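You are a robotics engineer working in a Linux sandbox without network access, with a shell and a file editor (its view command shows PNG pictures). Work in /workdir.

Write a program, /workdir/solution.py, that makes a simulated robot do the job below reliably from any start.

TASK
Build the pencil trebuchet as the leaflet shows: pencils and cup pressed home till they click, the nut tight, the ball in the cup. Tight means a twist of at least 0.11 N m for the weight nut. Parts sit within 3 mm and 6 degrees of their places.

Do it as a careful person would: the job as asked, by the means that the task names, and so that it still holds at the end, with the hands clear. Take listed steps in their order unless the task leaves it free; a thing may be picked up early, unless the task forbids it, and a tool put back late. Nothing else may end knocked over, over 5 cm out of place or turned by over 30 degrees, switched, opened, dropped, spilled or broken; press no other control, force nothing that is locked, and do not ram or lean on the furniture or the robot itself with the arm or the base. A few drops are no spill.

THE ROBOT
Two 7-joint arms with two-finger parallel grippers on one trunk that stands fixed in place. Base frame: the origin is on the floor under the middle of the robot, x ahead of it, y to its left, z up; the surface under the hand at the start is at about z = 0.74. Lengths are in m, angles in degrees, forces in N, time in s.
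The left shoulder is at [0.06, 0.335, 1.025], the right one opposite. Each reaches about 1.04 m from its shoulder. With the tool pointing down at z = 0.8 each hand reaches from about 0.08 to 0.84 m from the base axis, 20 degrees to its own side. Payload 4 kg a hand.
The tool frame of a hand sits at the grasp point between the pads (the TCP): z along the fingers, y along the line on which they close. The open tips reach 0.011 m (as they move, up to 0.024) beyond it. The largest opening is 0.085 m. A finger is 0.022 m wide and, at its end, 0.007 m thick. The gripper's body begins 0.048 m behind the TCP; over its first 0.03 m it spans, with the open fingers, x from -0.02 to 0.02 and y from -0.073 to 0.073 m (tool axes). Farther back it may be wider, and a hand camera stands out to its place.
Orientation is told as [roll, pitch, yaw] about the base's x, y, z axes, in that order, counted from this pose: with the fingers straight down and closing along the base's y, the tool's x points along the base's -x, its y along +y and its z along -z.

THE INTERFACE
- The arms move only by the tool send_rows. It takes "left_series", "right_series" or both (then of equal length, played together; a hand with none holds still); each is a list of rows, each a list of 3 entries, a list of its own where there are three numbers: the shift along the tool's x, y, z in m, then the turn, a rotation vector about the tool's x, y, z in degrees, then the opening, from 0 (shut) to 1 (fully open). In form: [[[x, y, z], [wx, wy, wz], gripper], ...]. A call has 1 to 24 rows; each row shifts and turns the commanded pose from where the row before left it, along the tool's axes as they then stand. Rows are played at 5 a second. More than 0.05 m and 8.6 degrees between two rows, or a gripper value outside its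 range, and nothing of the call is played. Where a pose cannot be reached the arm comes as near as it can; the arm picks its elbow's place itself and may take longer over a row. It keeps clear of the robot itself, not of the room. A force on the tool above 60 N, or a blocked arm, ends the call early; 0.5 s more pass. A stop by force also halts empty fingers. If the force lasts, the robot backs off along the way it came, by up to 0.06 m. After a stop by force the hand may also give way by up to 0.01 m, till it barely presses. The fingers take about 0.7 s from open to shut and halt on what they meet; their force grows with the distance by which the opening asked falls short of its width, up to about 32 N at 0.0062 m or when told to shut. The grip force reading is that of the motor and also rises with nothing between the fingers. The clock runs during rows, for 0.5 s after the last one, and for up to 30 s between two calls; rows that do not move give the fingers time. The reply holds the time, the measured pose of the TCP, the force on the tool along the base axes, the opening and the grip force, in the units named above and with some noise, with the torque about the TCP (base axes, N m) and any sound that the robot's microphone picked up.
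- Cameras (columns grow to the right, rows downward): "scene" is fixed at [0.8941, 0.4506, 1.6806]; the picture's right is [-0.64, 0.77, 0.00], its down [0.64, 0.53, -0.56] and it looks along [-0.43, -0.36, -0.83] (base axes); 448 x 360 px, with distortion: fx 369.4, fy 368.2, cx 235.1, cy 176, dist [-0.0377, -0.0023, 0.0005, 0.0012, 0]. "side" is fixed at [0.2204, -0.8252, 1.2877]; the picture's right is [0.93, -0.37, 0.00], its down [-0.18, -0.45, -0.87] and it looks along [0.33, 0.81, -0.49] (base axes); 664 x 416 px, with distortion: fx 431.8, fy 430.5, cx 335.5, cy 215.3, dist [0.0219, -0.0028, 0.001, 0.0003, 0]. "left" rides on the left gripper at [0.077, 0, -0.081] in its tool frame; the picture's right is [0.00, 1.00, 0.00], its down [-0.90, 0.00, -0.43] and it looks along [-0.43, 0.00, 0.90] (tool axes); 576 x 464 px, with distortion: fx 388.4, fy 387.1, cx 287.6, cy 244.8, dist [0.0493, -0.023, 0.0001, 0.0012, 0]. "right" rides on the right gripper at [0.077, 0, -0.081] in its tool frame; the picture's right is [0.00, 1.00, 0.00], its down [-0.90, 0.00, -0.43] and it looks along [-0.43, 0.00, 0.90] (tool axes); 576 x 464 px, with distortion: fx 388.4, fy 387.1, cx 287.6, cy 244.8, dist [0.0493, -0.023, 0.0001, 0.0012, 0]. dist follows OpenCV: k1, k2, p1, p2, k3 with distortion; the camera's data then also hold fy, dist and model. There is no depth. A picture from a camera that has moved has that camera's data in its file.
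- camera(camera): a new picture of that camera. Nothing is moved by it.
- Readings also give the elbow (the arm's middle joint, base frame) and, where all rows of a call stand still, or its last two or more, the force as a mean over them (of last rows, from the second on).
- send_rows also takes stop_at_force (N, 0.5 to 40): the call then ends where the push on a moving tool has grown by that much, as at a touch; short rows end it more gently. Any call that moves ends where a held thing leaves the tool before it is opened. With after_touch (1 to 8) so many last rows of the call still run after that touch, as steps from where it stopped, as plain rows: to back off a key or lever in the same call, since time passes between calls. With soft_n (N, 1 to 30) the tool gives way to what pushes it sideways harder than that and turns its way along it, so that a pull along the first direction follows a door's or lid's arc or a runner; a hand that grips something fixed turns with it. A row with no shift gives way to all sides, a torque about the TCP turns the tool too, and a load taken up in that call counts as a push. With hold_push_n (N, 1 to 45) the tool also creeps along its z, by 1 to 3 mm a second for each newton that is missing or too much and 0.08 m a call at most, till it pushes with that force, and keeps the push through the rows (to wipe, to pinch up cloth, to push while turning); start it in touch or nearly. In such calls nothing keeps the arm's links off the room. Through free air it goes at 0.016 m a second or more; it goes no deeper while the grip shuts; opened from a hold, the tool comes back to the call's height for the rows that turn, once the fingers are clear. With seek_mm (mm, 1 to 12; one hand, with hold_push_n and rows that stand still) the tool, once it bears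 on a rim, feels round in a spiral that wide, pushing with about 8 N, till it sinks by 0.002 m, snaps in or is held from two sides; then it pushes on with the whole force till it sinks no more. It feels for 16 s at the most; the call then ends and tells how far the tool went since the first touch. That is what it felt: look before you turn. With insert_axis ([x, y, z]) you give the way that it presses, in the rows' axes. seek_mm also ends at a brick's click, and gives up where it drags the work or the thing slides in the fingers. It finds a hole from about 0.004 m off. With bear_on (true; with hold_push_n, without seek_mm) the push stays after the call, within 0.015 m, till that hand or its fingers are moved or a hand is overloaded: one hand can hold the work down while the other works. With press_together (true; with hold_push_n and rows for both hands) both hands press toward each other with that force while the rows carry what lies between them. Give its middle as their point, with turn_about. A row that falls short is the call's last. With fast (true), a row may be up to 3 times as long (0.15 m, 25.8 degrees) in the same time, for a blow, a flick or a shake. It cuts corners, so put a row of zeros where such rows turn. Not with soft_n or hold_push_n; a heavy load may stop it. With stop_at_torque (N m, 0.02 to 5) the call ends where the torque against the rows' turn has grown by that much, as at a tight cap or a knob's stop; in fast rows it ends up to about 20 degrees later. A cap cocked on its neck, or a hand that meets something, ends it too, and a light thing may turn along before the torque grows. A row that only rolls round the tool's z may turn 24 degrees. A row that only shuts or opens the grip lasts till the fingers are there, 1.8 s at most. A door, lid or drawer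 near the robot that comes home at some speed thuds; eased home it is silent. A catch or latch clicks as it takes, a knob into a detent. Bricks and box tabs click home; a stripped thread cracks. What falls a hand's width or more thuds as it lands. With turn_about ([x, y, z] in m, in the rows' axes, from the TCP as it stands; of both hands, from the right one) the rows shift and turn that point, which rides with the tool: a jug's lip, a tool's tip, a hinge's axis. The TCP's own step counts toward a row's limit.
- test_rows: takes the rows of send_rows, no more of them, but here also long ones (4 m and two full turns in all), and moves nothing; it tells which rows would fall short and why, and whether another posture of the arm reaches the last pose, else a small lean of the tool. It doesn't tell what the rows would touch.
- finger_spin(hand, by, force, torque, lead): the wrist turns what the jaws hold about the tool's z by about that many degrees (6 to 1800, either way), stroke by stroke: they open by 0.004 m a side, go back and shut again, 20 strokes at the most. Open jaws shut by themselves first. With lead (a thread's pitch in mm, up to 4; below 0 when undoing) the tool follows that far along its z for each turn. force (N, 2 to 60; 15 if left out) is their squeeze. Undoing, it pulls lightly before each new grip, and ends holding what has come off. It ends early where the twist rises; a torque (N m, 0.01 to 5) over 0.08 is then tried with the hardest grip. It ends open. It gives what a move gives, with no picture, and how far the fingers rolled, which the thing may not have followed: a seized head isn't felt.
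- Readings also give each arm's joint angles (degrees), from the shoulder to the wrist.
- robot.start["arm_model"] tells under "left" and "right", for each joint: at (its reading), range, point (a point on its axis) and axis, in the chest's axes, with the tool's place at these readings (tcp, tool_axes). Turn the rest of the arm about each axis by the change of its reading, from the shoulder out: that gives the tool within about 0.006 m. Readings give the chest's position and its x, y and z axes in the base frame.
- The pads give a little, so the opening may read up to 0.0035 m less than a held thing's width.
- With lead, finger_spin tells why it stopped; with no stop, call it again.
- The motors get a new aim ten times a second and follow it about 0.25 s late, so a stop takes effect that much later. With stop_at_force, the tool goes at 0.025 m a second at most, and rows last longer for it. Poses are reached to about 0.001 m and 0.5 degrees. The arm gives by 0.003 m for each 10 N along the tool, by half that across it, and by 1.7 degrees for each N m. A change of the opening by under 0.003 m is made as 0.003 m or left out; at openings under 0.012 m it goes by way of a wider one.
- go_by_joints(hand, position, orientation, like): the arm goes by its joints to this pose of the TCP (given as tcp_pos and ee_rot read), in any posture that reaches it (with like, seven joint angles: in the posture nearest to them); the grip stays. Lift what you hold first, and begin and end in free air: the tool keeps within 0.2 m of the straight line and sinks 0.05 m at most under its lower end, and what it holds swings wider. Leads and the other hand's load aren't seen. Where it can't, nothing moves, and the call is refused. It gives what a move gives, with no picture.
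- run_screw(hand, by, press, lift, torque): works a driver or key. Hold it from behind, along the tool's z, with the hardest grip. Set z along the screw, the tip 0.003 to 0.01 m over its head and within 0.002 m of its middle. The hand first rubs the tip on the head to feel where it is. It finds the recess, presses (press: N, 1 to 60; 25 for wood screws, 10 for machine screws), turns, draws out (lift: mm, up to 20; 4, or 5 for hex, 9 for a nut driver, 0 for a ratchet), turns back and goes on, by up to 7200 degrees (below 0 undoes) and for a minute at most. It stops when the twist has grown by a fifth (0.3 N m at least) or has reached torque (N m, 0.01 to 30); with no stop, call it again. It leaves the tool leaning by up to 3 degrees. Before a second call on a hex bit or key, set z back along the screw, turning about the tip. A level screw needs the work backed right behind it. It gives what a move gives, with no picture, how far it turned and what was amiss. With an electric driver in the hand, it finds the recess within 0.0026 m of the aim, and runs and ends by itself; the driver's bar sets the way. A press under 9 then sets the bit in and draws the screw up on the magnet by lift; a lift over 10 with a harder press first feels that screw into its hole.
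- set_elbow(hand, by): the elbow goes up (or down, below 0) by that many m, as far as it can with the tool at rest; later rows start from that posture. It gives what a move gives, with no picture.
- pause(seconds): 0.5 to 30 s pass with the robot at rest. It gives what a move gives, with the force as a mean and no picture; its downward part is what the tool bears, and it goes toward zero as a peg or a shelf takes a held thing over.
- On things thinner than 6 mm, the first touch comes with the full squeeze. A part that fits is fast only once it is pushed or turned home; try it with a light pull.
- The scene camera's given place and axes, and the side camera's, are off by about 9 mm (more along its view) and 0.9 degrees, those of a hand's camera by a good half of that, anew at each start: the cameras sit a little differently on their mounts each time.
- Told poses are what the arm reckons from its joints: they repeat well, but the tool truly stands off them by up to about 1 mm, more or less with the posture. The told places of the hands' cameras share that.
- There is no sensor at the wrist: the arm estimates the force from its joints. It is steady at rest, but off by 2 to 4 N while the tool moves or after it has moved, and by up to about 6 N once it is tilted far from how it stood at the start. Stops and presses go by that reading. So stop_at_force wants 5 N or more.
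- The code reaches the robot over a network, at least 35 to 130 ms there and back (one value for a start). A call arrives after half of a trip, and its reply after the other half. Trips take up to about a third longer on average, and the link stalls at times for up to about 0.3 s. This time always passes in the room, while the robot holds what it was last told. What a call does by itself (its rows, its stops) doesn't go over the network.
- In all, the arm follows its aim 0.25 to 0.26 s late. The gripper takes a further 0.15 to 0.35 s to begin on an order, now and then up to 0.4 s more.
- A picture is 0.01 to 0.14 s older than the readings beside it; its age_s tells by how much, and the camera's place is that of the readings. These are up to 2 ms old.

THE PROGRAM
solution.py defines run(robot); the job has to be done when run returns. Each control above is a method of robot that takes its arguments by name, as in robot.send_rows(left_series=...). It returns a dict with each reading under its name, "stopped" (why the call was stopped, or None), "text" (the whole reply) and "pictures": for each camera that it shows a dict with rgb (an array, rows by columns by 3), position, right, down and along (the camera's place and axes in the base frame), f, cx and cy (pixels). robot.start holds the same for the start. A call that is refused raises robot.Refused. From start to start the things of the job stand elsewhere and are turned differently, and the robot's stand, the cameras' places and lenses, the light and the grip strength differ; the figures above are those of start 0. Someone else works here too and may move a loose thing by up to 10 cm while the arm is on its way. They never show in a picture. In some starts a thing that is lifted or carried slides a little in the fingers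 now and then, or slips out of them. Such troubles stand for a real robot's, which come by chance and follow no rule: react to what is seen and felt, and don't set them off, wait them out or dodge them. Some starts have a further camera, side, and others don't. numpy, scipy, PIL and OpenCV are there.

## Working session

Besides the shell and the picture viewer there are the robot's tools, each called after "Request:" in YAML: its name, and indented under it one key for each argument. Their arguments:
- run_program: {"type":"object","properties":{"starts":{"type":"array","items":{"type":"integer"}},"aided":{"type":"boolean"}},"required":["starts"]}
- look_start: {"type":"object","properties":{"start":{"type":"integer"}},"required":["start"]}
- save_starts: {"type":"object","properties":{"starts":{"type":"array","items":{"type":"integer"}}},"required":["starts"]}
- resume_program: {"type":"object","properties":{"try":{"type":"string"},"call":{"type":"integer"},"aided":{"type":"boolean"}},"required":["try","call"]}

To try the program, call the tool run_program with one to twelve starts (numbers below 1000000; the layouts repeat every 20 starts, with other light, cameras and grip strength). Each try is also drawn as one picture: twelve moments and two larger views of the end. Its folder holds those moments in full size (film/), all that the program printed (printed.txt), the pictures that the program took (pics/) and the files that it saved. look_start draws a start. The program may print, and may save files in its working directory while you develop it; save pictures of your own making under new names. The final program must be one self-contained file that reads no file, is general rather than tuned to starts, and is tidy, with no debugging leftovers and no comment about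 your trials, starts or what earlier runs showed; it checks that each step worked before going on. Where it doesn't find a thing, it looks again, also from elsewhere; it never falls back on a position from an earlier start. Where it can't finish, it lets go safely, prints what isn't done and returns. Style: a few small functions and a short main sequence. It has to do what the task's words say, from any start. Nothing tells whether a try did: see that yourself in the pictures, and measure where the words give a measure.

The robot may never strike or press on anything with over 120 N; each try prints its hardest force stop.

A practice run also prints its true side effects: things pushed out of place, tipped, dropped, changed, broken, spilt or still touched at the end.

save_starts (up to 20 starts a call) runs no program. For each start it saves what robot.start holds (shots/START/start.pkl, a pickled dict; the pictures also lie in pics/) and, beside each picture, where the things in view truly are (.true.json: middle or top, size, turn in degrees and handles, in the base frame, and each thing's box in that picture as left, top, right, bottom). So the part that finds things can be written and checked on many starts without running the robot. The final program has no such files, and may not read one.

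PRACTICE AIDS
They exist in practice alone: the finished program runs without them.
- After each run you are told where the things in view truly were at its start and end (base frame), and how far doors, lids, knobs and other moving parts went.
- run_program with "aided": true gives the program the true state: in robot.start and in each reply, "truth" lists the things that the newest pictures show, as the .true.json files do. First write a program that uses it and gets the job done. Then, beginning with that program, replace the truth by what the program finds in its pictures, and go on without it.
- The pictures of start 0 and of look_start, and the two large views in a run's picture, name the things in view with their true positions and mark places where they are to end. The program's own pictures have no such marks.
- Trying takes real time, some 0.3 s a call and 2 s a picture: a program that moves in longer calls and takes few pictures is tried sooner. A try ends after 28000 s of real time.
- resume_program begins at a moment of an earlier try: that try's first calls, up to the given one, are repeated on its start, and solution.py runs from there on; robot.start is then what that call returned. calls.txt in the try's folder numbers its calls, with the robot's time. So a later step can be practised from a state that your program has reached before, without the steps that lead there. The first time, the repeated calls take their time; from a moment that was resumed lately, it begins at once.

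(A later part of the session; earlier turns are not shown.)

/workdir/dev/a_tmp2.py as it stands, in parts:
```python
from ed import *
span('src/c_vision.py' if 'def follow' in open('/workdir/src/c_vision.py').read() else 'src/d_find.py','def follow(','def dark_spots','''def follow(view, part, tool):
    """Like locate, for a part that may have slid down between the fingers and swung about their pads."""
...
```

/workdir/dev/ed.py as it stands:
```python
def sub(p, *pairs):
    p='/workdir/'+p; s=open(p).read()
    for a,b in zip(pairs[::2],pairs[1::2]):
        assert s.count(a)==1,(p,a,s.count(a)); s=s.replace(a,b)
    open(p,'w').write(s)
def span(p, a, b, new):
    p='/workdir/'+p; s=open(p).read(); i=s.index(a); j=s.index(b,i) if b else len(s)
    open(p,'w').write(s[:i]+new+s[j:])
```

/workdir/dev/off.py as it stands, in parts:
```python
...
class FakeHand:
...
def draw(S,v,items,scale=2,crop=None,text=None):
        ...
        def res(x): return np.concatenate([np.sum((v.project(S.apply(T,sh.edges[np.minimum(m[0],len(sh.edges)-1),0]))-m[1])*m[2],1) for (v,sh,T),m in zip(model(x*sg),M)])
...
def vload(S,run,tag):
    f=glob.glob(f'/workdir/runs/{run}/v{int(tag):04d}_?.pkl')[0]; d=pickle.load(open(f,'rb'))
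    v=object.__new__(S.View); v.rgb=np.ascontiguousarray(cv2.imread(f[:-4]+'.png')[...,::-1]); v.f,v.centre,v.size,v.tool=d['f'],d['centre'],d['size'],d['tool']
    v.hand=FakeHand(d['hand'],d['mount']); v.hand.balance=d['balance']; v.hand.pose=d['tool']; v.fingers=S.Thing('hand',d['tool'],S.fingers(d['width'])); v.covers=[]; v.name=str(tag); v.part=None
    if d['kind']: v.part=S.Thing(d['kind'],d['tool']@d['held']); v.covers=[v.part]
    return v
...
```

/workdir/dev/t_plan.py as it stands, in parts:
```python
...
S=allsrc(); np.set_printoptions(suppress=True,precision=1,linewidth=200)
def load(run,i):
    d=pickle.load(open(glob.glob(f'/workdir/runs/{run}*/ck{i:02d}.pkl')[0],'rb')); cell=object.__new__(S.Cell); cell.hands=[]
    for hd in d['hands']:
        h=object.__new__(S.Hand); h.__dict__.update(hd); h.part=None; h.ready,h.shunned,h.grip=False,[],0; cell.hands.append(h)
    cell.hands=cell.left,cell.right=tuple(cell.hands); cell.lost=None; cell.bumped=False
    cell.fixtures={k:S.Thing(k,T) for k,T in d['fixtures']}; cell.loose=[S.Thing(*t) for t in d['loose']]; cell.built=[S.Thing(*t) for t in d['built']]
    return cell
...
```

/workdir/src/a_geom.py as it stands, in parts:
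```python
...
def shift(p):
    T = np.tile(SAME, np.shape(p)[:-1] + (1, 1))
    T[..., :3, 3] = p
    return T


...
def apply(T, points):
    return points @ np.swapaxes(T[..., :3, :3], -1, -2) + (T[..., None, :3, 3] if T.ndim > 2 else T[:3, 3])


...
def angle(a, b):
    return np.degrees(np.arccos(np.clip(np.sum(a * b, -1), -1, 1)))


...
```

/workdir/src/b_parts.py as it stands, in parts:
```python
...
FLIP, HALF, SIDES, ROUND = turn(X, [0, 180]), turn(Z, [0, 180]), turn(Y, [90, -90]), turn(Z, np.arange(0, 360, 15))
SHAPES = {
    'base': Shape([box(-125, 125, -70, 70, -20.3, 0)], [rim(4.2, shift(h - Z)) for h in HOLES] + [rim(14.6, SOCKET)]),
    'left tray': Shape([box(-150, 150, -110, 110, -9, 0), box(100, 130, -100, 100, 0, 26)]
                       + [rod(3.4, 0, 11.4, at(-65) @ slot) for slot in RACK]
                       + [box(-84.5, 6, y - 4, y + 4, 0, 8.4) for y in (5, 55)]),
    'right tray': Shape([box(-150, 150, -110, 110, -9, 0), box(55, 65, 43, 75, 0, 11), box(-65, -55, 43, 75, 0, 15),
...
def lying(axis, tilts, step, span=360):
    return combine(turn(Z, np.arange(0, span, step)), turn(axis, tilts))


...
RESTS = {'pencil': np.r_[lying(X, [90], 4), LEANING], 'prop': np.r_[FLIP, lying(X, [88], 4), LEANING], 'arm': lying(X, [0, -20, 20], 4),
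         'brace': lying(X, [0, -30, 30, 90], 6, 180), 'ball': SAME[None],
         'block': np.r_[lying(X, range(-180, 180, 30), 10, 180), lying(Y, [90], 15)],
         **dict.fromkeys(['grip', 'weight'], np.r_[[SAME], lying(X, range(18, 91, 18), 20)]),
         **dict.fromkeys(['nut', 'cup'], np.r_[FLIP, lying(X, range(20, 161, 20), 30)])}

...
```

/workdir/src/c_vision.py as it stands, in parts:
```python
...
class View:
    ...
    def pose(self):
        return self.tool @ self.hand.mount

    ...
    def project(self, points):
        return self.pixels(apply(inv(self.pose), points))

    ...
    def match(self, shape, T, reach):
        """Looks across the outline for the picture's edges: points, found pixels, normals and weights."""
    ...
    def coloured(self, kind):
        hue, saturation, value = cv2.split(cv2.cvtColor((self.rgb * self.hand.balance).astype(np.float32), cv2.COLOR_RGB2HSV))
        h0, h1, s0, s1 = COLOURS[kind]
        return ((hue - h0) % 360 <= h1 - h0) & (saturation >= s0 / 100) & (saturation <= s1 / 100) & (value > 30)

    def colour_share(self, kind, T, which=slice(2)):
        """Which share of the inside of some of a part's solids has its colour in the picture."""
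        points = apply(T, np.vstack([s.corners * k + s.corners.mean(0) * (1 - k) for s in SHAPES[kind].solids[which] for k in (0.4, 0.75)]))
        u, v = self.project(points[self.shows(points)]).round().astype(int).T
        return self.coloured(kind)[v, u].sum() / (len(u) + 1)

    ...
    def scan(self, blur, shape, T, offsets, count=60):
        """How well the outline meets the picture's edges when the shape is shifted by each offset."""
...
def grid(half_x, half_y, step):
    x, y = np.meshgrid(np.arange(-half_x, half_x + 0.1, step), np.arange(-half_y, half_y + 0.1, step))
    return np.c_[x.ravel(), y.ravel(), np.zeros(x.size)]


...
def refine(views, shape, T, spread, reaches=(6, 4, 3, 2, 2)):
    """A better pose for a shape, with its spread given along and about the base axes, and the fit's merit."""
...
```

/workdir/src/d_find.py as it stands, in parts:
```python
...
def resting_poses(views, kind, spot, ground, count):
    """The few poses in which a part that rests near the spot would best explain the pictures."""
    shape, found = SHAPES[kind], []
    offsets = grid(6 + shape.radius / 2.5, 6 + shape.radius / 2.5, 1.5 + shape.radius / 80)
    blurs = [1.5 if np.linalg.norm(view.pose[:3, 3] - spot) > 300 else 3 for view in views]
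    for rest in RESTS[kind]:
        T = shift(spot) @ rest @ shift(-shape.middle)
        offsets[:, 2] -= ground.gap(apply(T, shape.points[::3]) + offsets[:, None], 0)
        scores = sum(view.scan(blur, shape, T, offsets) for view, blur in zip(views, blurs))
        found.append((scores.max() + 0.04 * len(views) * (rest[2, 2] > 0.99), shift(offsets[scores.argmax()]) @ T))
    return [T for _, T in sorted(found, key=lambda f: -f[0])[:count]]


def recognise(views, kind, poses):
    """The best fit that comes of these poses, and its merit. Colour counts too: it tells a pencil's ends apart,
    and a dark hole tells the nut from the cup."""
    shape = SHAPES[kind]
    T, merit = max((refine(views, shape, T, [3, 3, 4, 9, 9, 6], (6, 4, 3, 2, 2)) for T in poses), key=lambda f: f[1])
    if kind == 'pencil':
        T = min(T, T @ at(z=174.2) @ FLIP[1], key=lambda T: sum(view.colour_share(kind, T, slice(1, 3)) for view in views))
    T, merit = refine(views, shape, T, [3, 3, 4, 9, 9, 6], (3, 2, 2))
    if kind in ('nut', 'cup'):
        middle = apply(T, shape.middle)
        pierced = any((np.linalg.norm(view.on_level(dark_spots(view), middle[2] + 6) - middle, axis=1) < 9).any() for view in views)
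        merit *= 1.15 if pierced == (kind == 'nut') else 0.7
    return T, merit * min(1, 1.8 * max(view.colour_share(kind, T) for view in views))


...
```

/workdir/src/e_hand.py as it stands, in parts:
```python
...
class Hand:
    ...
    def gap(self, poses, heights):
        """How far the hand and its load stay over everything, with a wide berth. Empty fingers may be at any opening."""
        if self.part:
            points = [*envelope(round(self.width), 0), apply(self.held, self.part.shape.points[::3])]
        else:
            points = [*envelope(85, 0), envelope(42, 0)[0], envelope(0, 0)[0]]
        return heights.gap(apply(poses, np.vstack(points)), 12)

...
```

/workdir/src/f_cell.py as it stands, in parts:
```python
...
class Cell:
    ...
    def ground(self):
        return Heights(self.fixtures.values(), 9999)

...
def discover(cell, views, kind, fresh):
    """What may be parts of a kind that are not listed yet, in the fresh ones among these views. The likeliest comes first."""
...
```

View /tmp/m.png

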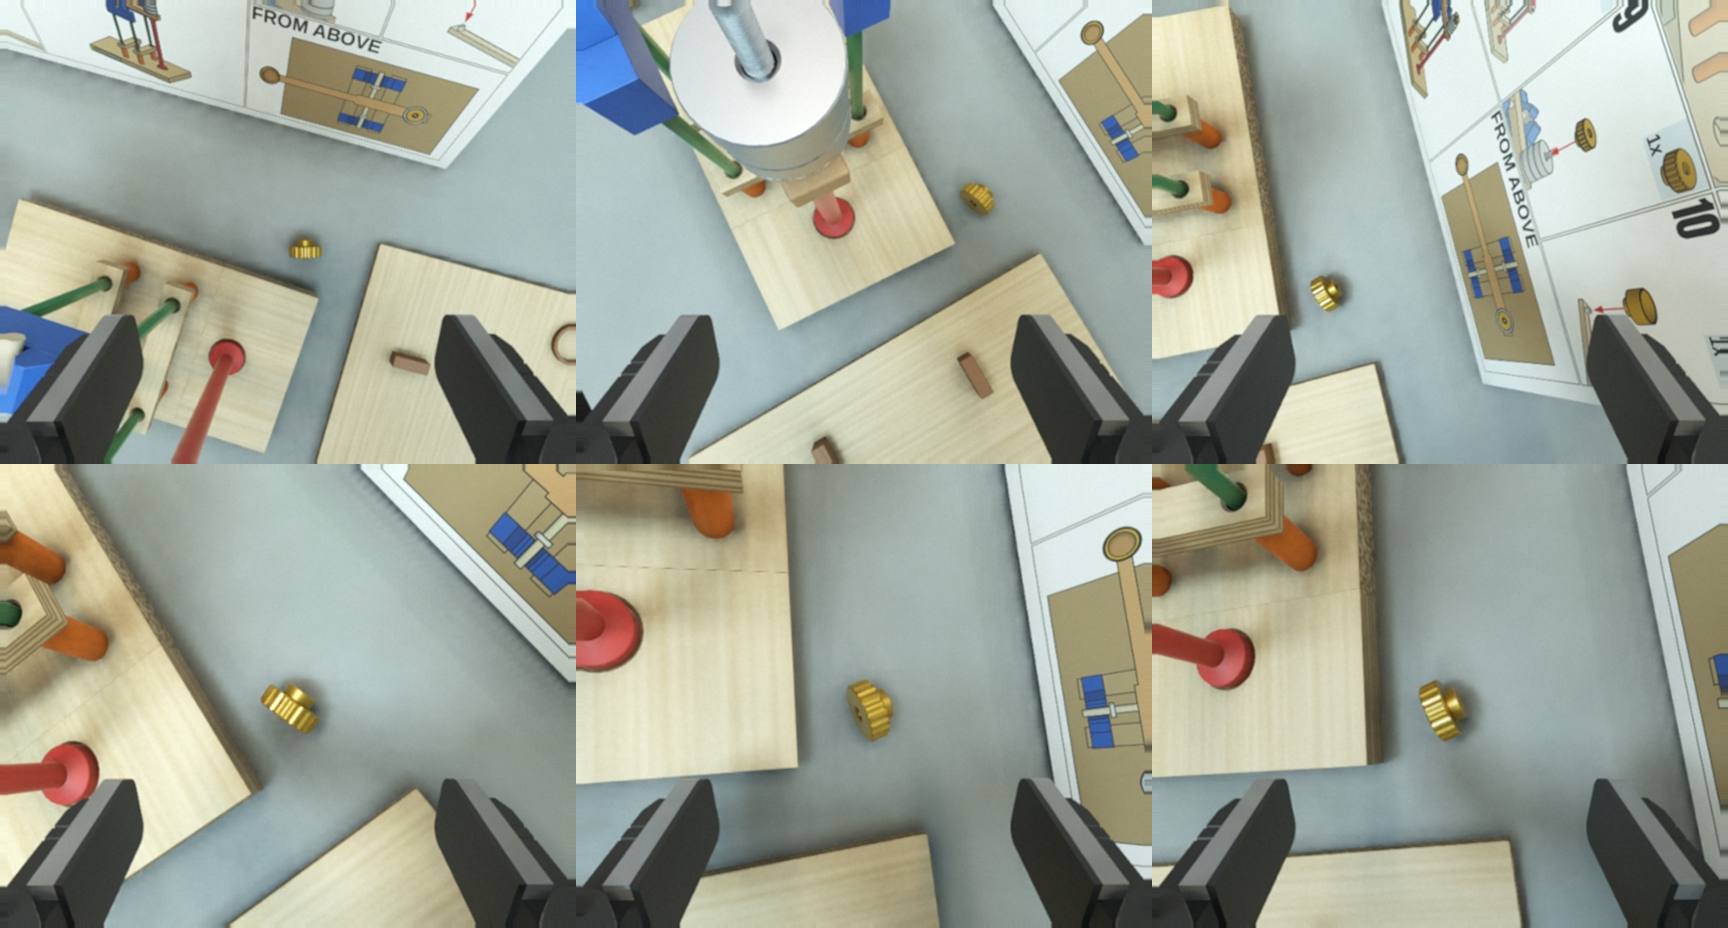

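```bash
cd /workdir/dev; cat > t_n.py <<'E'
from t_plan import *
run='051_start21816'; cell=load(run,17); ground=cell.ground(); ims=[]
for tags in [(921,925,929),(947,951,955),(1042,1046,1050),(1202,1206,1210)]:
    try: views=[vload(S,run,t) for t in tags]
    except Exception as e: print(tags,e); continue
    spot=np.array([629,-34,748.])
    poses=S.resting_poses(views,'nut',spot,ground,8)
    for T in poses:
        T2,m=S.refine(views,S.SHAPES['nut'],T,[3,3,4,9,9,6],(6,4,3,2,2)); print('   ',100*T[:3,2],'->',100*T2[:3,2],S.apply(T2,S.SHAPES['nut'].middle),round(m,2))
    T,m=S.recognise(views,'nut',poses); print(tags,m,100*T[:3,2],[round(v.colour_share('nut',T),2) for v in views])
    Tc,mc=S.recognise(views,'cup',S.resting_poses(views,'cup',spot,ground,8)); print(' as cup',mc)
    ims.append(np.hstack([draw(S,v,[(S.SHAPES['nut'],T)],3,260) for v in views]))
cv2.imwrite('/tmp/m.png',np.vstack(ims[:2]))
E
python3 t_n.py; ls ../runs/051_start21816/v1[02]*.png | xargs -n1 basename | tr '\n' ' '
```

```text
    [-29.6 -17.1  94. ] -> [-32.2 -23.1  91.8] [629.3 -33.5 746.1] 0.34
    [  0.  -34.2  94. ] -> [  2.2 -35.7  93.4] [631.3 -33.3 746.6] 0.33
    [  0.   0. 100.] -> [-14.4  -5.2  98.8] [631.2 -34.1 745.2] 0.31
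    [-34.2   0.   94. ] -> [-34.7  -8.8  93.4] [629.3 -33.6 746. ] 0.32
    [-55.7 -32.1  76.6] -> [-62.3 -22.4  75. ] [632.8 -32.7 746. ] 0.33
    [ 29.6  17.1 -94. ] -> [ 15.8  14.5 -97.7] [628.7 -33.7 749. ] 0.32
    [-17.1 -29.6  94. ] -> [-13.7 -27.4  95.2] [630.  -32.9 741.6] 0.29
    [-29.6  17.1  94. ] -> [-55.    0.8  83.5] [631.5 -35.  746.5] 0.31
(921, 925, 929) 0.2339172385333174 [-33.4 -25.   90.9] [np.float64(0.77), np.float64(0.81), np.float64(0.64)]
 as cup 0.3889269853878738
(947, 951, 955) list index out of range
(1042, 1046, 1050) list index out of range
(1202, 1206, 1210) list index out of range
v1000_r.png v1004_r.png v1008_r.png v1012_r.png v1016_r.png v1021_r.png v1026_r.png v1030_r.png v1034_r.png v1038_r.png v1044_r.png v1050_r.png v1054_r.png v1061_l.png v1067_r.png v1073_l.png v1077_l.png v1081_l.png v1085_l.png v1089_l.png v1093_l.png v1099_r.png v1204_r.png v1210_r.png v1214_r.png v1220_l.png v1226_r.png v1232_l.png v1236_l.png v1240_l.png v1244_l.png v1248_l.png v1252_l.png v1258_r.png v1262_r.png v1266_r.png v1270_r.png v1274_r.png v1278_r.png v1284_l.png v1288_l.png v1292_l.png v1297_l.png 
```

View /tmp/m.png

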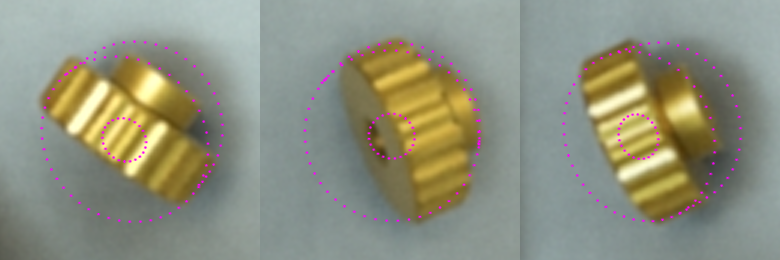

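```bash
cd /workdir/dev; cat > t_n.py <<'E'
from t_plan import *
run='051_start21816'; cell=load(run,17); ground=cell.ground(); ims=[]
S.RESTS['nut']=np.r_[S.FLIP,S.lying(S.X,[25,50,70,90,110,130,155],20)]
for tags in [(921,925,929),(1038,1044,1050),(859,863,867)]:
    views=[vload(S,run,t) for t in tags]
    spot=np.array([629,-34,748.]); t=time.time()
    poses=S.resting_poses(views,'nut',spot,ground,999); R=[]
    for i,T in enumerate(poses):
        T2,m=S.refine(views,S.SHAPES['nut'],T,[3,3,4,9,9,6],(6,4,3,2,2)); R.append((m,i,T,T2))
    R.sort(key=lambda r:-r[0]); print(tags,time.time()-t)
    for m,i,T,T2 in R[:6]: print('   ',i,100*T[:3,2],'->',100*T2[:3,2],S.apply(T2,S.SHAPES['nut'].middle),round(m,2))
    T=R[0][3]
    ims.append(np.hstack([draw(S,v,[(S.SHAPES['nut'],T)],3,260) for v in views]+[cv2.resize(cv2.cvtColor(255*v.coloured('nut').astype(np.uint8),cv2.COLOR_GRAY2BGR)[tuple(slice(int(c)-43,int(c)+43) for c in v.project(spot)[::-1])],(260,260)) for v in views]))
cv2.imwrite('/tmp/m.png',np.vstack(ims))
E
python3 t_n.py
```

```text
(921, 925, 929) 4.9446680545806885
    54 [-98.5 -17.4   0. ] -> [-96.3 -26.8   3. ] [630.9 -34.  753. ] 0.59
    98 [98.5 17.4  0. ] -> [96.1 27.5 -1.9] [626.4 -35.1 753.3] 0.46
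    10 [-75.4 -13.3 -64.3] -> [-83.6 -13.8 -53. ] [630.1 -34.6 755.7] 0.38
    64 [75.4 13.3 64.3] -> [82.3 16.2 54.4] [625.6 -35.8 754.3] 0.37
    46 [-36.6  21.1 -90.6] -> [-30.3  25.6 -91.8] [634.2 -35.2 749. ] 0.36
    44 [ 49.2 -58.7  64.3] -> [ 57.5 -51.2  63.9] [632.  -33.8 748. ] 0.36
(1038, 1044, 1050) 3.9832262992858887
    1 [-98.5 -17.4   0. ] -> [-96.6 -26.    0.7] [631.1 -33.8 752.4] 0.61
    77 [-92.5 -16.3  34.2] -> [-96.3 -26.6   5. ] [630.9 -33.9 752.5] 0.57
    86 [-86.6 -50.    0. ] -> [-95.4 -30.    0.7] [631.3 -33.9 752.4] 0.52
    72 [98.5 17.4  0. ] -> [96.5 26.3 -1.7] [626.3 -35.1 752.6] 0.39
    28 [-75.4 -13.3 -64.3] -> [-78.2 -19.4 -59.2] [630.5 -34.3 754.6] 0.37
    6 [   0.   -0. -100.] -> [  6.7   6.1 -99.6] [632.1 -34.6 748.5] 0.35
(859, 863, 867) 3.99416446685791
    38 [-98.5 -17.4   0. ] -> [-96.2 -27.2   2.3] [631.  -33.8 752.1] 0.74
    65 [-92.5 -16.3 -34.2] -> [-96.2 -27.4   0.8] [631.1 -33.8 752. ] 0.73
    75 [-86.6 -50.    0. ] -> [-95.7 -29.1   2.1] [631.  -33.8 752.1] 0.73
    78 [-92.5 -16.3  34.2] -> [-96.2 -26.8   4.7] [630.8 -33.9 752.3] 0.72
    82 [98.5 17.4  0. ] -> [96.3 27.   0. ] [626.5 -35.1 751.7] 0.62
    116 [86.6 50.   0. ] -> [95.7 28.9 -0.4] [626.5 -35.2 751.8] 0.61
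```

View /tmp/m.png

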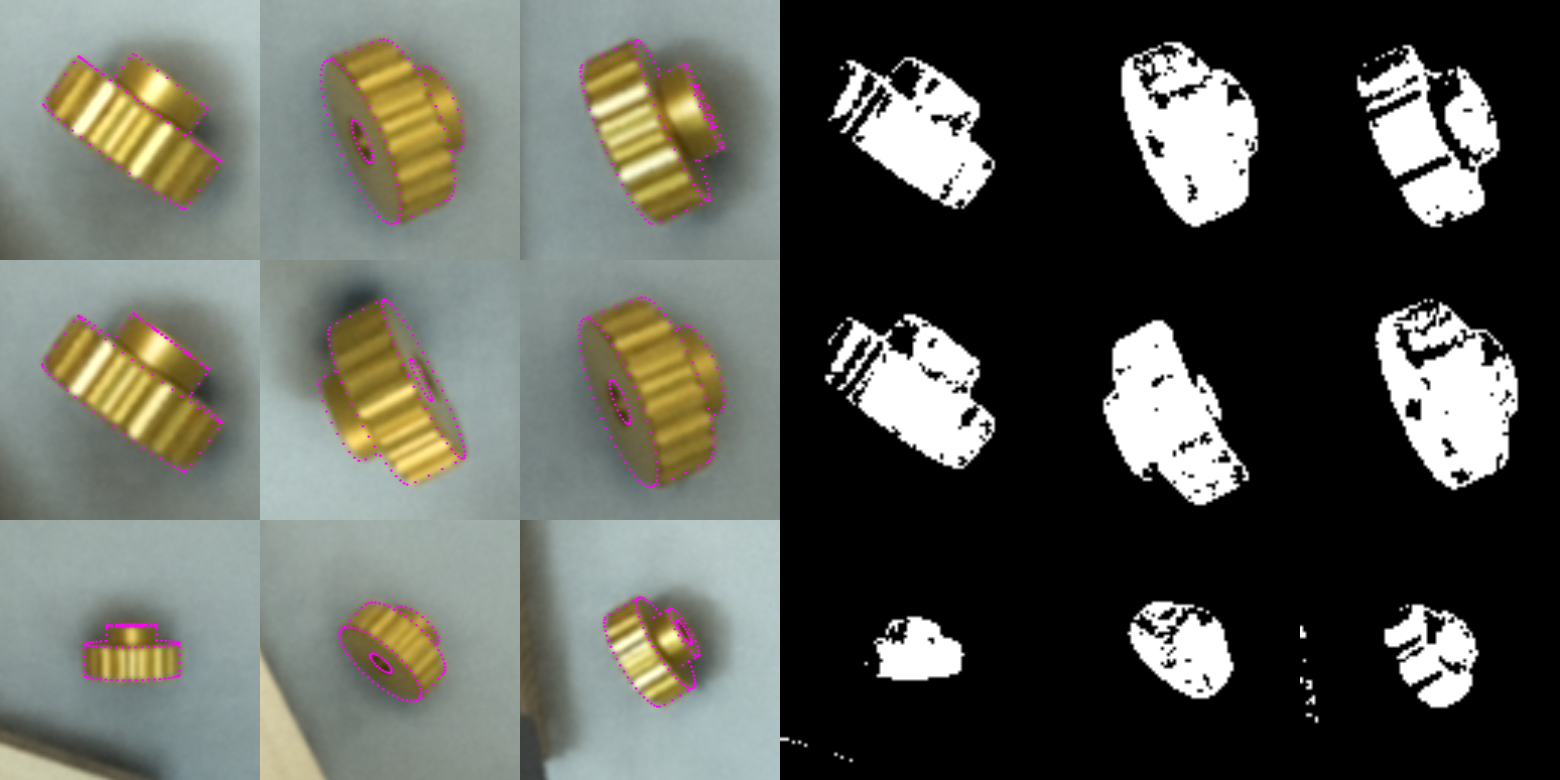

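```bash
cd /workdir/dev; cat > t_rank.py <<'E'
"""regression of resting_poses + recognise on logged examinations"""
from t_plan import *
import re
from multiprocessing import Pool
def cases():
    out=[]
    for run in sorted(glob.glob('../runs/0[45]*')):
        if not os.path.exists(run+'/log.txt') or not glob.glob(run+'/ck*.pkl'): continue
        tags=sorted(int(os.path.basename(f)[1:5]) for f in glob.glob(run+'/v*.pkl'))
        for l in open(run+'/log.txt'):
            m=re.match(r'\[(\d+)\] examine (\w+) True \[(.*?)\] z-axis \[(.*?)\]',l)
            if m:
                t=[x for x in tags if x<=int(m[1])][-3:]; z=np.array(m[4].split(),float)/100
                out.append((os.path.basename(run),t,m[2],np.array(m[3].split(),float),z))
    return out
def variant(views,kind,spot,ground,w):
    shape=S.SHAPES[kind]; found=[]
    offsets=S.grid(6+shape.radius/2.5,6+shape.radius/2.5,1.5+shape.radius/80)
    blurs=[1.5 if np.linalg.norm(v.pose[:3,3]-spot)>300 else 3 for v in views]
    inside=np.vstack([s.corners*.75+s.corners.mean(0)*.25 for s in shape.solids[:2]]); inside=inside[::len(inside)//24+1]
    masks=[np.pad(cv2.blur(v.coloured(kind).astype(np.float32),(3,3)),1) for v in views]
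    for rest in S.RESTS[kind]:
        T=S.shift(spot)@rest@S.shift(-shape.middle)
        offsets[:,2]-=ground.gap(S.apply(T,shape.points[::3])+offsets[:,None],0)
        sc=sum(v.scan(b,shape,T,offsets) for v,b in zip(views,blurs))
        P=S.apply(T,inside)+offsets[:,None]; fl=0
        for v,mk in zip(views,masks):
            u,vv=np.clip(v.project(P)+1.5,0,v.size+1).astype(int).transpose(2,0,1); fl=fl+mk[vv,u].mean(1)
        found.append([((sc+k*fl).max()+.04*len(views)*(rest[2,2]>.99),S.shift(offsets[(sc+k*fl).argmax()])@T) for k in w])
    return [[T for _,T in sorted([f[i] for f in found],key=lambda f:-f[0])] for i in range(len(w))]
W=(0,.15,.3,.6)
def one(c):
    run,tags,kind,mid,z=c
    try:
        cell=load(run,int(os.path.basename(sorted(glob.glob(f'../runs/{run}/ck*.pkl'))[0])[2:4])); views=[vload(S,run,t) for t in tags]
    except Exception as e: return None
    for v in views: v.covers=[]
    sh=S.SHAPES[kind]; res=[]; cache={}
    for poses in variant(views,kind,mid+[3,-2,0],cell.ground(),W):
        rank=99
        for i,T in enumerate(poses[:12]):
            k=T.tobytes()
            if k not in cache: cache[k]=S.refine(views,sh,T,[3,3,4,9,9,6],(6,4,3,2,2))[0]
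            T=cache[k]; d=T[:3,2]@z
            if np.linalg.norm(S.apply(T,sh.middle)-mid)<3.5 and (kind=='ball' or (abs(d) if kind in('grip','weight','brace','pencil') else d)>.98): rank=i; break
        res.append(rank)
    return c,res
if __name__=='__main__':
    cv2.setNumThreads(1); S.RESTS['nut']=S.RESTS['cup']=np.r_[S.FLIP,S.lying(S.X,[25,50,70,90,110,130,155],20)]
    C=cases(); rng=np.random.default_rng(0)
    C=[c for c in C if c[2] in('nut','cup','weight','grip','block') and (abs(c[4][2])<.97 and rng.random()<(1 if c[2] in('nut','cup') else .45) or rng.random()<.06)]
    C+=[('051_start21816',t,'nut',np.array([631,-33.9,752.6]),np.array([-.963,-.268,0])) for t in [(921,925,929),(1038,1044,1050),(859,863,867)]]
    print(len(C),flush=True)
    with Pool(2) as p: R=[r for r in p.map(one,C,2) if r]
    pickle.dump(R,open('/tmp/rank.pkl','wb'))
    for kind in ('nut','cup','weight','grip','block'):
        for up in (True,False):
            A=np.array([r for c,r in R if c[2]==kind and (abs(c[4][2])>.97)==up])
            if len(A): print(kind,'upright' if up else 'tilted',len(A),'top1',(A<1).sum(0),'top3',(A<3).sum(0),'top8',(A<8).sum(0))
    print([r for c,r in R[-3:]])
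E
time timeout 570 python3 t_rank.py
```

```text
93
nut upright 5 top1 [5 5 5 5] top3 [5 5 5 5] top8 [5 5 5 5]
nut tilted 7 top1 [3 4 4 4] top3 [5 4 4 4] top8 [5 5 5 4]
cup upright 6 top1 [6 6 6 6] top3 [6 6 6 6] top8 [6 6 6 6]
cup tilted 7 top1 [7 7 7 7] top3 [7 7 7 7] top8 [7 7 7 7]
weight upright 5 top1 [5 5 5 5] top3 [5 5 5 5] top8 [5 5 5 5]
weight tilted 10 top1 [9 9 9 9] top3 [10 10 10 10] top8 [10 10 10 10]
grip upright 12 top1 [12 12 12 12] top3 [12 12 12 12] top8 [12 12 12 12]
grip tilted 31 top1 [26 26 28 29] top3 [30 31 31 30] top8 [31 31 31 31]
block upright 3 top1 [3 3 3 3] top3 [3 3 3 3] top8 [3 3 3 3]
block tilted 7 top1 [7 7 7 6] top3 [7 7 7 7] top8 [7 7 7 7]
[[99, 99, 99, 99], [0, 0, 0, 0], [99, 99, 99, 99]]
real	2m7.292s
user	4m10.065s
sys	0m1.130s
```

```bash
cd /workdir/dev; cat > t_n.py <<'E'
from t_rank import *
S.RESTS['nut']=np.r_[S.FLIP,S.lying(S.X,[25,50,70,90,110,130,155],20)]
run='051_start21816'; cell=load(run,17); ground=cell.ground(); sh=S.SHAPES['nut']; z=np.array([-.963,-.268,0])
for tags in [(921,925,929),(1038,1044,1050),(859,863,867)]:
    views=[vload(S,run,t) for t in tags]
    for w,poses in zip((0,.6,1,2,4),variant(views,'nut',np.array([634,-36,752.6]),ground,(0,.6,1,2,4))):
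        print(tags,w,[(i,S.apply(T,sh.middle).round().tolist()) for i,T in enumerate(poses) if T[:3,2]@z>.92][:3], 100*poses[0][:3,2],S.apply(poses[0],sh.middle))
E
python3 t_n.py; python3 - <<'E'
import pickle
for c,r in pickle.load(open('/tmp/rank.pkl','rb')):
    if c[2]=='nut' and max(r)>0: print(c,r)
E
```

```text
(921, 925, 929) 0 [(47, [632.0, -34.0, 753.0]), (74, [634.0, -33.0, 754.0]), (90, [632.0, -33.0, 753.0])] [-41.6  -7.3  90.6] [630.6 -34.4 749.1]
(921, 925, 929) 0.6 [(15, [632.0, -36.0, 753.0]), (79, [632.0, -34.0, 753.0]), (95, [634.0, -34.0, 754.0])] [-41.6   7.3  90.6] [630.6 -34.4 749.1]
(921, 925, 929) 1 [(4, [632.0, -36.0, 753.0]), (80, [632.0, -34.0, 753.0]), (99, [631.0, -36.0, 753.0])] [-41.6   7.3  90.6] [630.6 -34.4 749.1]
(921, 925, 929) 2 [(0, [632.0, -36.0, 753.0]), (83, [632.0, -34.0, 753.0]), (89, [631.0, -36.0, 753.0])] [-98.5 -17.4   0. ] [632.3 -36.1 753. ]
(921, 925, 929) 4 [(0, [632.0, -36.0, 753.0]), (45, [632.0, -36.0, 753.0]), (67, [631.0, -34.0, 754.0])] [-98.5 -17.4   0. ] [632.3 -36.1 753. ]
(1038, 1044, 1050) 0 [(0, [632.0, -34.0, 753.0]), (28, [634.0, -34.0, 754.0]), (75, [631.0, -34.0, 753.0])] [-98.5 -17.4   0. ] [632.3 -34.4 753. ]
(1038, 1044, 1050) 0.6 [(0, [632.0, -36.0, 753.0]), (47, [632.0, -34.0, 754.0]), (52, [631.0, -34.0, 753.0])] [-98.5 -17.4   0. ] [632.3 -36.1 753. ]
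(1038, 1044, 1050) 1 [(0, [632.0, -36.0, 753.0]), (38, [632.0, -34.0, 754.0]), (44, [631.0, -33.0, 753.0])] [-98.5 -17.4   0. ] [632.3 -36.1 753. ]
(1038, 1044, 1050) 2 [(0, [632.0, -36.0, 753.0]), (14, [631.0, -36.0, 753.0]), (19, [629.0, -36.0, 753.0])] [-98.5 -17.4   0. ] [632.3 -36.1 753. ]
(1038, 1044, 1050) 4 [(0, [631.0, -33.0, 753.0]), (7, [631.0, -36.0, 753.0]), (11, [629.0, -36.0, 753.0])] [-98.5 -17.4   0. ] [630.6 -32.7 753. ]
(859, 863, 867) 0 [(44, [632.0, -34.0, 753.0]), (66, [634.0, -33.0, 754.0]), (74, [629.0, -34.0, 753.0])] [  0.   0. 100.] [628.9 -34.4 746.9]
(859, 863, 867) 0.6 [(28, [631.0, -34.0, 753.0]), (53, [629.0, -36.0, 753.0]), (72, [632.0, -34.0, 753.0])] [  0.   0. 100.] [628.9 -34.4 746.9]
(859, 863, 867) 1 [(17, [631.0, -34.0, 753.0]), (44, [629.0, -36.0, 753.0]), (70, [632.0, -34.0, 753.0])] [  0.   0. 100.] [628.9 -34.4 746.9]
(859, 863, 867) 2 [(7, [631.0, -34.0, 753.0]), (20, [629.0, -36.0, 753.0]), (53, [629.0, -38.0, 754.0])] [-41.6   7.3  90.6] [630.6 -36.1 749.1]
(859, 863, 867) 4 [(0, [631.0, -36.0, 753.0]), (6, [631.0, -36.0, 753.0]), (10, [629.0, -38.0, 754.0])] [-98.5 -17.4   0. ] [630.6 -36.1 753. ]
('044_start1006', [1518, 1522, 1528], 'nut', array([ 597.1, -158.3,  758.4]), array([-0.456,  0.267,  0.849])) [1, 3, 5, 8]
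('044_start1033', [1052, 1056, 1062], 'nut', array([ 539.8, -283.1,  758.5]), array([-0.465,  0.463,  0.755])) [1, 0, 0, 0]
('051_start21816', (921, 925, 929), 'nut', array([631. , -33.9, 752.6]), array([-0.963, -0.268,  0.   ])) [99, 99, 99, 99]
('051_start21816', (859, 863, 867), 'nut', array([631. , -33.9, 752.6]), array([-0.963, -0.268,  0.   ])) [99, 99, 99, 99]
```

```bash
cd /workdir/dev; python3 - <<'E'
from ed import *
import os
os.chdir('/workdir')
sub('src/b_parts.py',"np.r_[FLIP, lying(X, range(20, 161, 20), 30)])}","np.r_[FLIP, lying(X, [25, 50, 70, 90, 110, 130, 155], 20)])}")
sub('src/d_find.py','''would best explain the pictures."""
    shape, found''','''would best explain the pictures.
    The nut's knurling spoils this ranking, so all of its poses are kept."""
    shape, found''',
"key=lambda f: -f[0])[:count]]","key=lambda f: -f[0])[:None if kind == 'nut' else count]]",
"merit *= 1.15 if pierced == (kind == 'nut') else 0.7","merit *= 1.15 if pierced == (kind == 'nut') else 0.7 if abs(T[2, 2]) > 0.5 else 1")
E
cat > t_sv.py <<'E'
from t_plan import *
from multiprocessing import Pool
def one(run):
    cell=load(run,0); tags=sorted(int(os.path.basename(f)[1:5]) for f in glob.glob(f'../runs/{run}/v*.pkl'))
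    n0=pickle.load(open(f'../runs/{run}/ck00.pkl','rb'))['n']; tags=[t for t in tags if t<=n0][-24:-12]
    views=[vload(S,run,t) for t in tags]
    for v in views:
        h=cell.left if v.hand.name=='left' else cell.right; v.hand.mount,v.hand.balance=h.mount,h.balance
    known={p.kind:p for p in cell.loose}; cell.loose=[p for p in cell.loose if p.kind not in('nut','cup','ball','weight')]; out=run[4:]
    for kind in('nut','cup'):
        t=time.time(); F=S.discover(cell,views,kind,views)
        out+=f' | {kind} {time.time()-t:.0f}s '+' '.join(f"{m:.2f}({min(known,key=lambda k:np.linalg.norm(known[k].middle-p.middle)) if min(np.linalg.norm(q.middle-p.middle) for q in known.values())<12 else '-'} t{S.angle(p.pose[:3,2],S.Z):.0f})" for m,p in F[:3])+f" was t{S.angle(known[kind].pose[:3,2],S.Z):.0f}"
    return out
cv2.setNumThreads(1)
with Pool(2) as p:
    for o in p.imap(one,sum([[os.path.basename(f) for f in sorted(glob.glob('../runs/'+a))] for a in sys.argv[1:]],[])): print(o,flush=True)
E
timeout 570 python3 t_sv.py '051_*' '048_*'
```

```text
start11112 | nut 44s 1.00(nut t1) 0.49(cup t10) 0.35(- t93) was t1 | cup 3s 0.80(cup t17) 0.31(nut t5) was t17
start118 | nut 63s 0.98(nut t6) 0.38(cup t14) 0.18(- t101) was t6 | cup 5s 0.69(cup t4) 0.28(nut t17) 0.00(- t70) was t4
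start21200 | nut 39s 0.97(nut t2) 0.41(cup t15) 0.17(- t85) was t2 | cup 4s 0.76(cup t1) 0.30(nut t24) 0.00(- t67) was t1
start21301 | nut 31s 0.86(nut t21) 0.44(cup t5) 0.44(cup t5) was t21 | cup 3s 0.69(cup t5) 0.34(nut t16) was t5
start21402 | nut 33s 0.75(nut t5) 0.42(cup t6) 0.41(- t72) was t5 | cup 6s 0.75(cup t3) 0.31(nut t23) 0.30(nut t25) was t3
start21513 | nut 98s 0.96(nut t1) 0.44(cup t2) 0.44(cup t2) was t1 | cup 6s 0.75(cup t2) 0.31(nut t14) 0.00(- t132) was t2
start21614 | nut 50s 0.91(nut t4) 0.44(cup t13) 0.44(cup t11) was t4 | cup 4s 0.74(cup t2) 0.29(nut t21) was t2
start21715 | nut 54s 0.96(nut t7) 0.50(- t71) 0.42(cup t6) was t7 | cup 8s 0.71(cup t15) 0.34(nut t27) 0.34(nut t25) was t18
start21816 | nut 48s 0.92(nut t4) 0.76(cup t10) 0.00(- t66) was t4 | cup 5s 0.80(cup t3) 0.33(nut t24) 0.00(- t71) was t6
start21917 | nut 45s 0.89(nut t2) 0.48(cup t1) 0.43(- t90) was t2 | cup 4s 0.75(cup t3) 0.35(nut t16) 0.00(- t11) was t3
start22019 | nut 75s 0.94(nut t5) 0.47(cup t4) 0.39(- t104) was t5 | cup 6s 0.74(cup t1) 0.34(nut t30) 0.34(nut t30) was t1
start5506 | nut 73s 0.85(nut t3) 0.49(- t88) 0.42(cup t12) was t3 | cup 4s 0.73(cup t2) 0.34(nut t15) was t2
start100 | nut 26s 0.97(nut t2) 0.45(cup t15) 0.44(cup t14) was t2 | cup 7s 0.71(cup t4) 0.32(nut t10) 0.00(- t66) was t4
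start101 | nut 63s 0.89(nut t12) 0.44(cup t7) 0.44(cup t6) was t9 | cup 4s 0.69(cup t4) 0.32(nut t21) was t8
start102 | nut 66s 0.98(nut t6) 0.42(cup t2) 0.14(- t118) was t6 | cup 6s 0.70(cup t4) 0.31(nut t24) 0.00(- t86) was t4
start103 | nut 67s 0.96(nut t3) 0.38(cup t16) 0.09(- t103) was t3 | cup 4s 0.76(cup t5) 0.32(nut t30) was t5
start105 | nut 101s 0.99(nut t7) 0.33(cup t41) 0.23(- t86) was t7 | cup 5s 0.80(cup t4) 0.33(nut t25) 0.00(- t65) was t4
```

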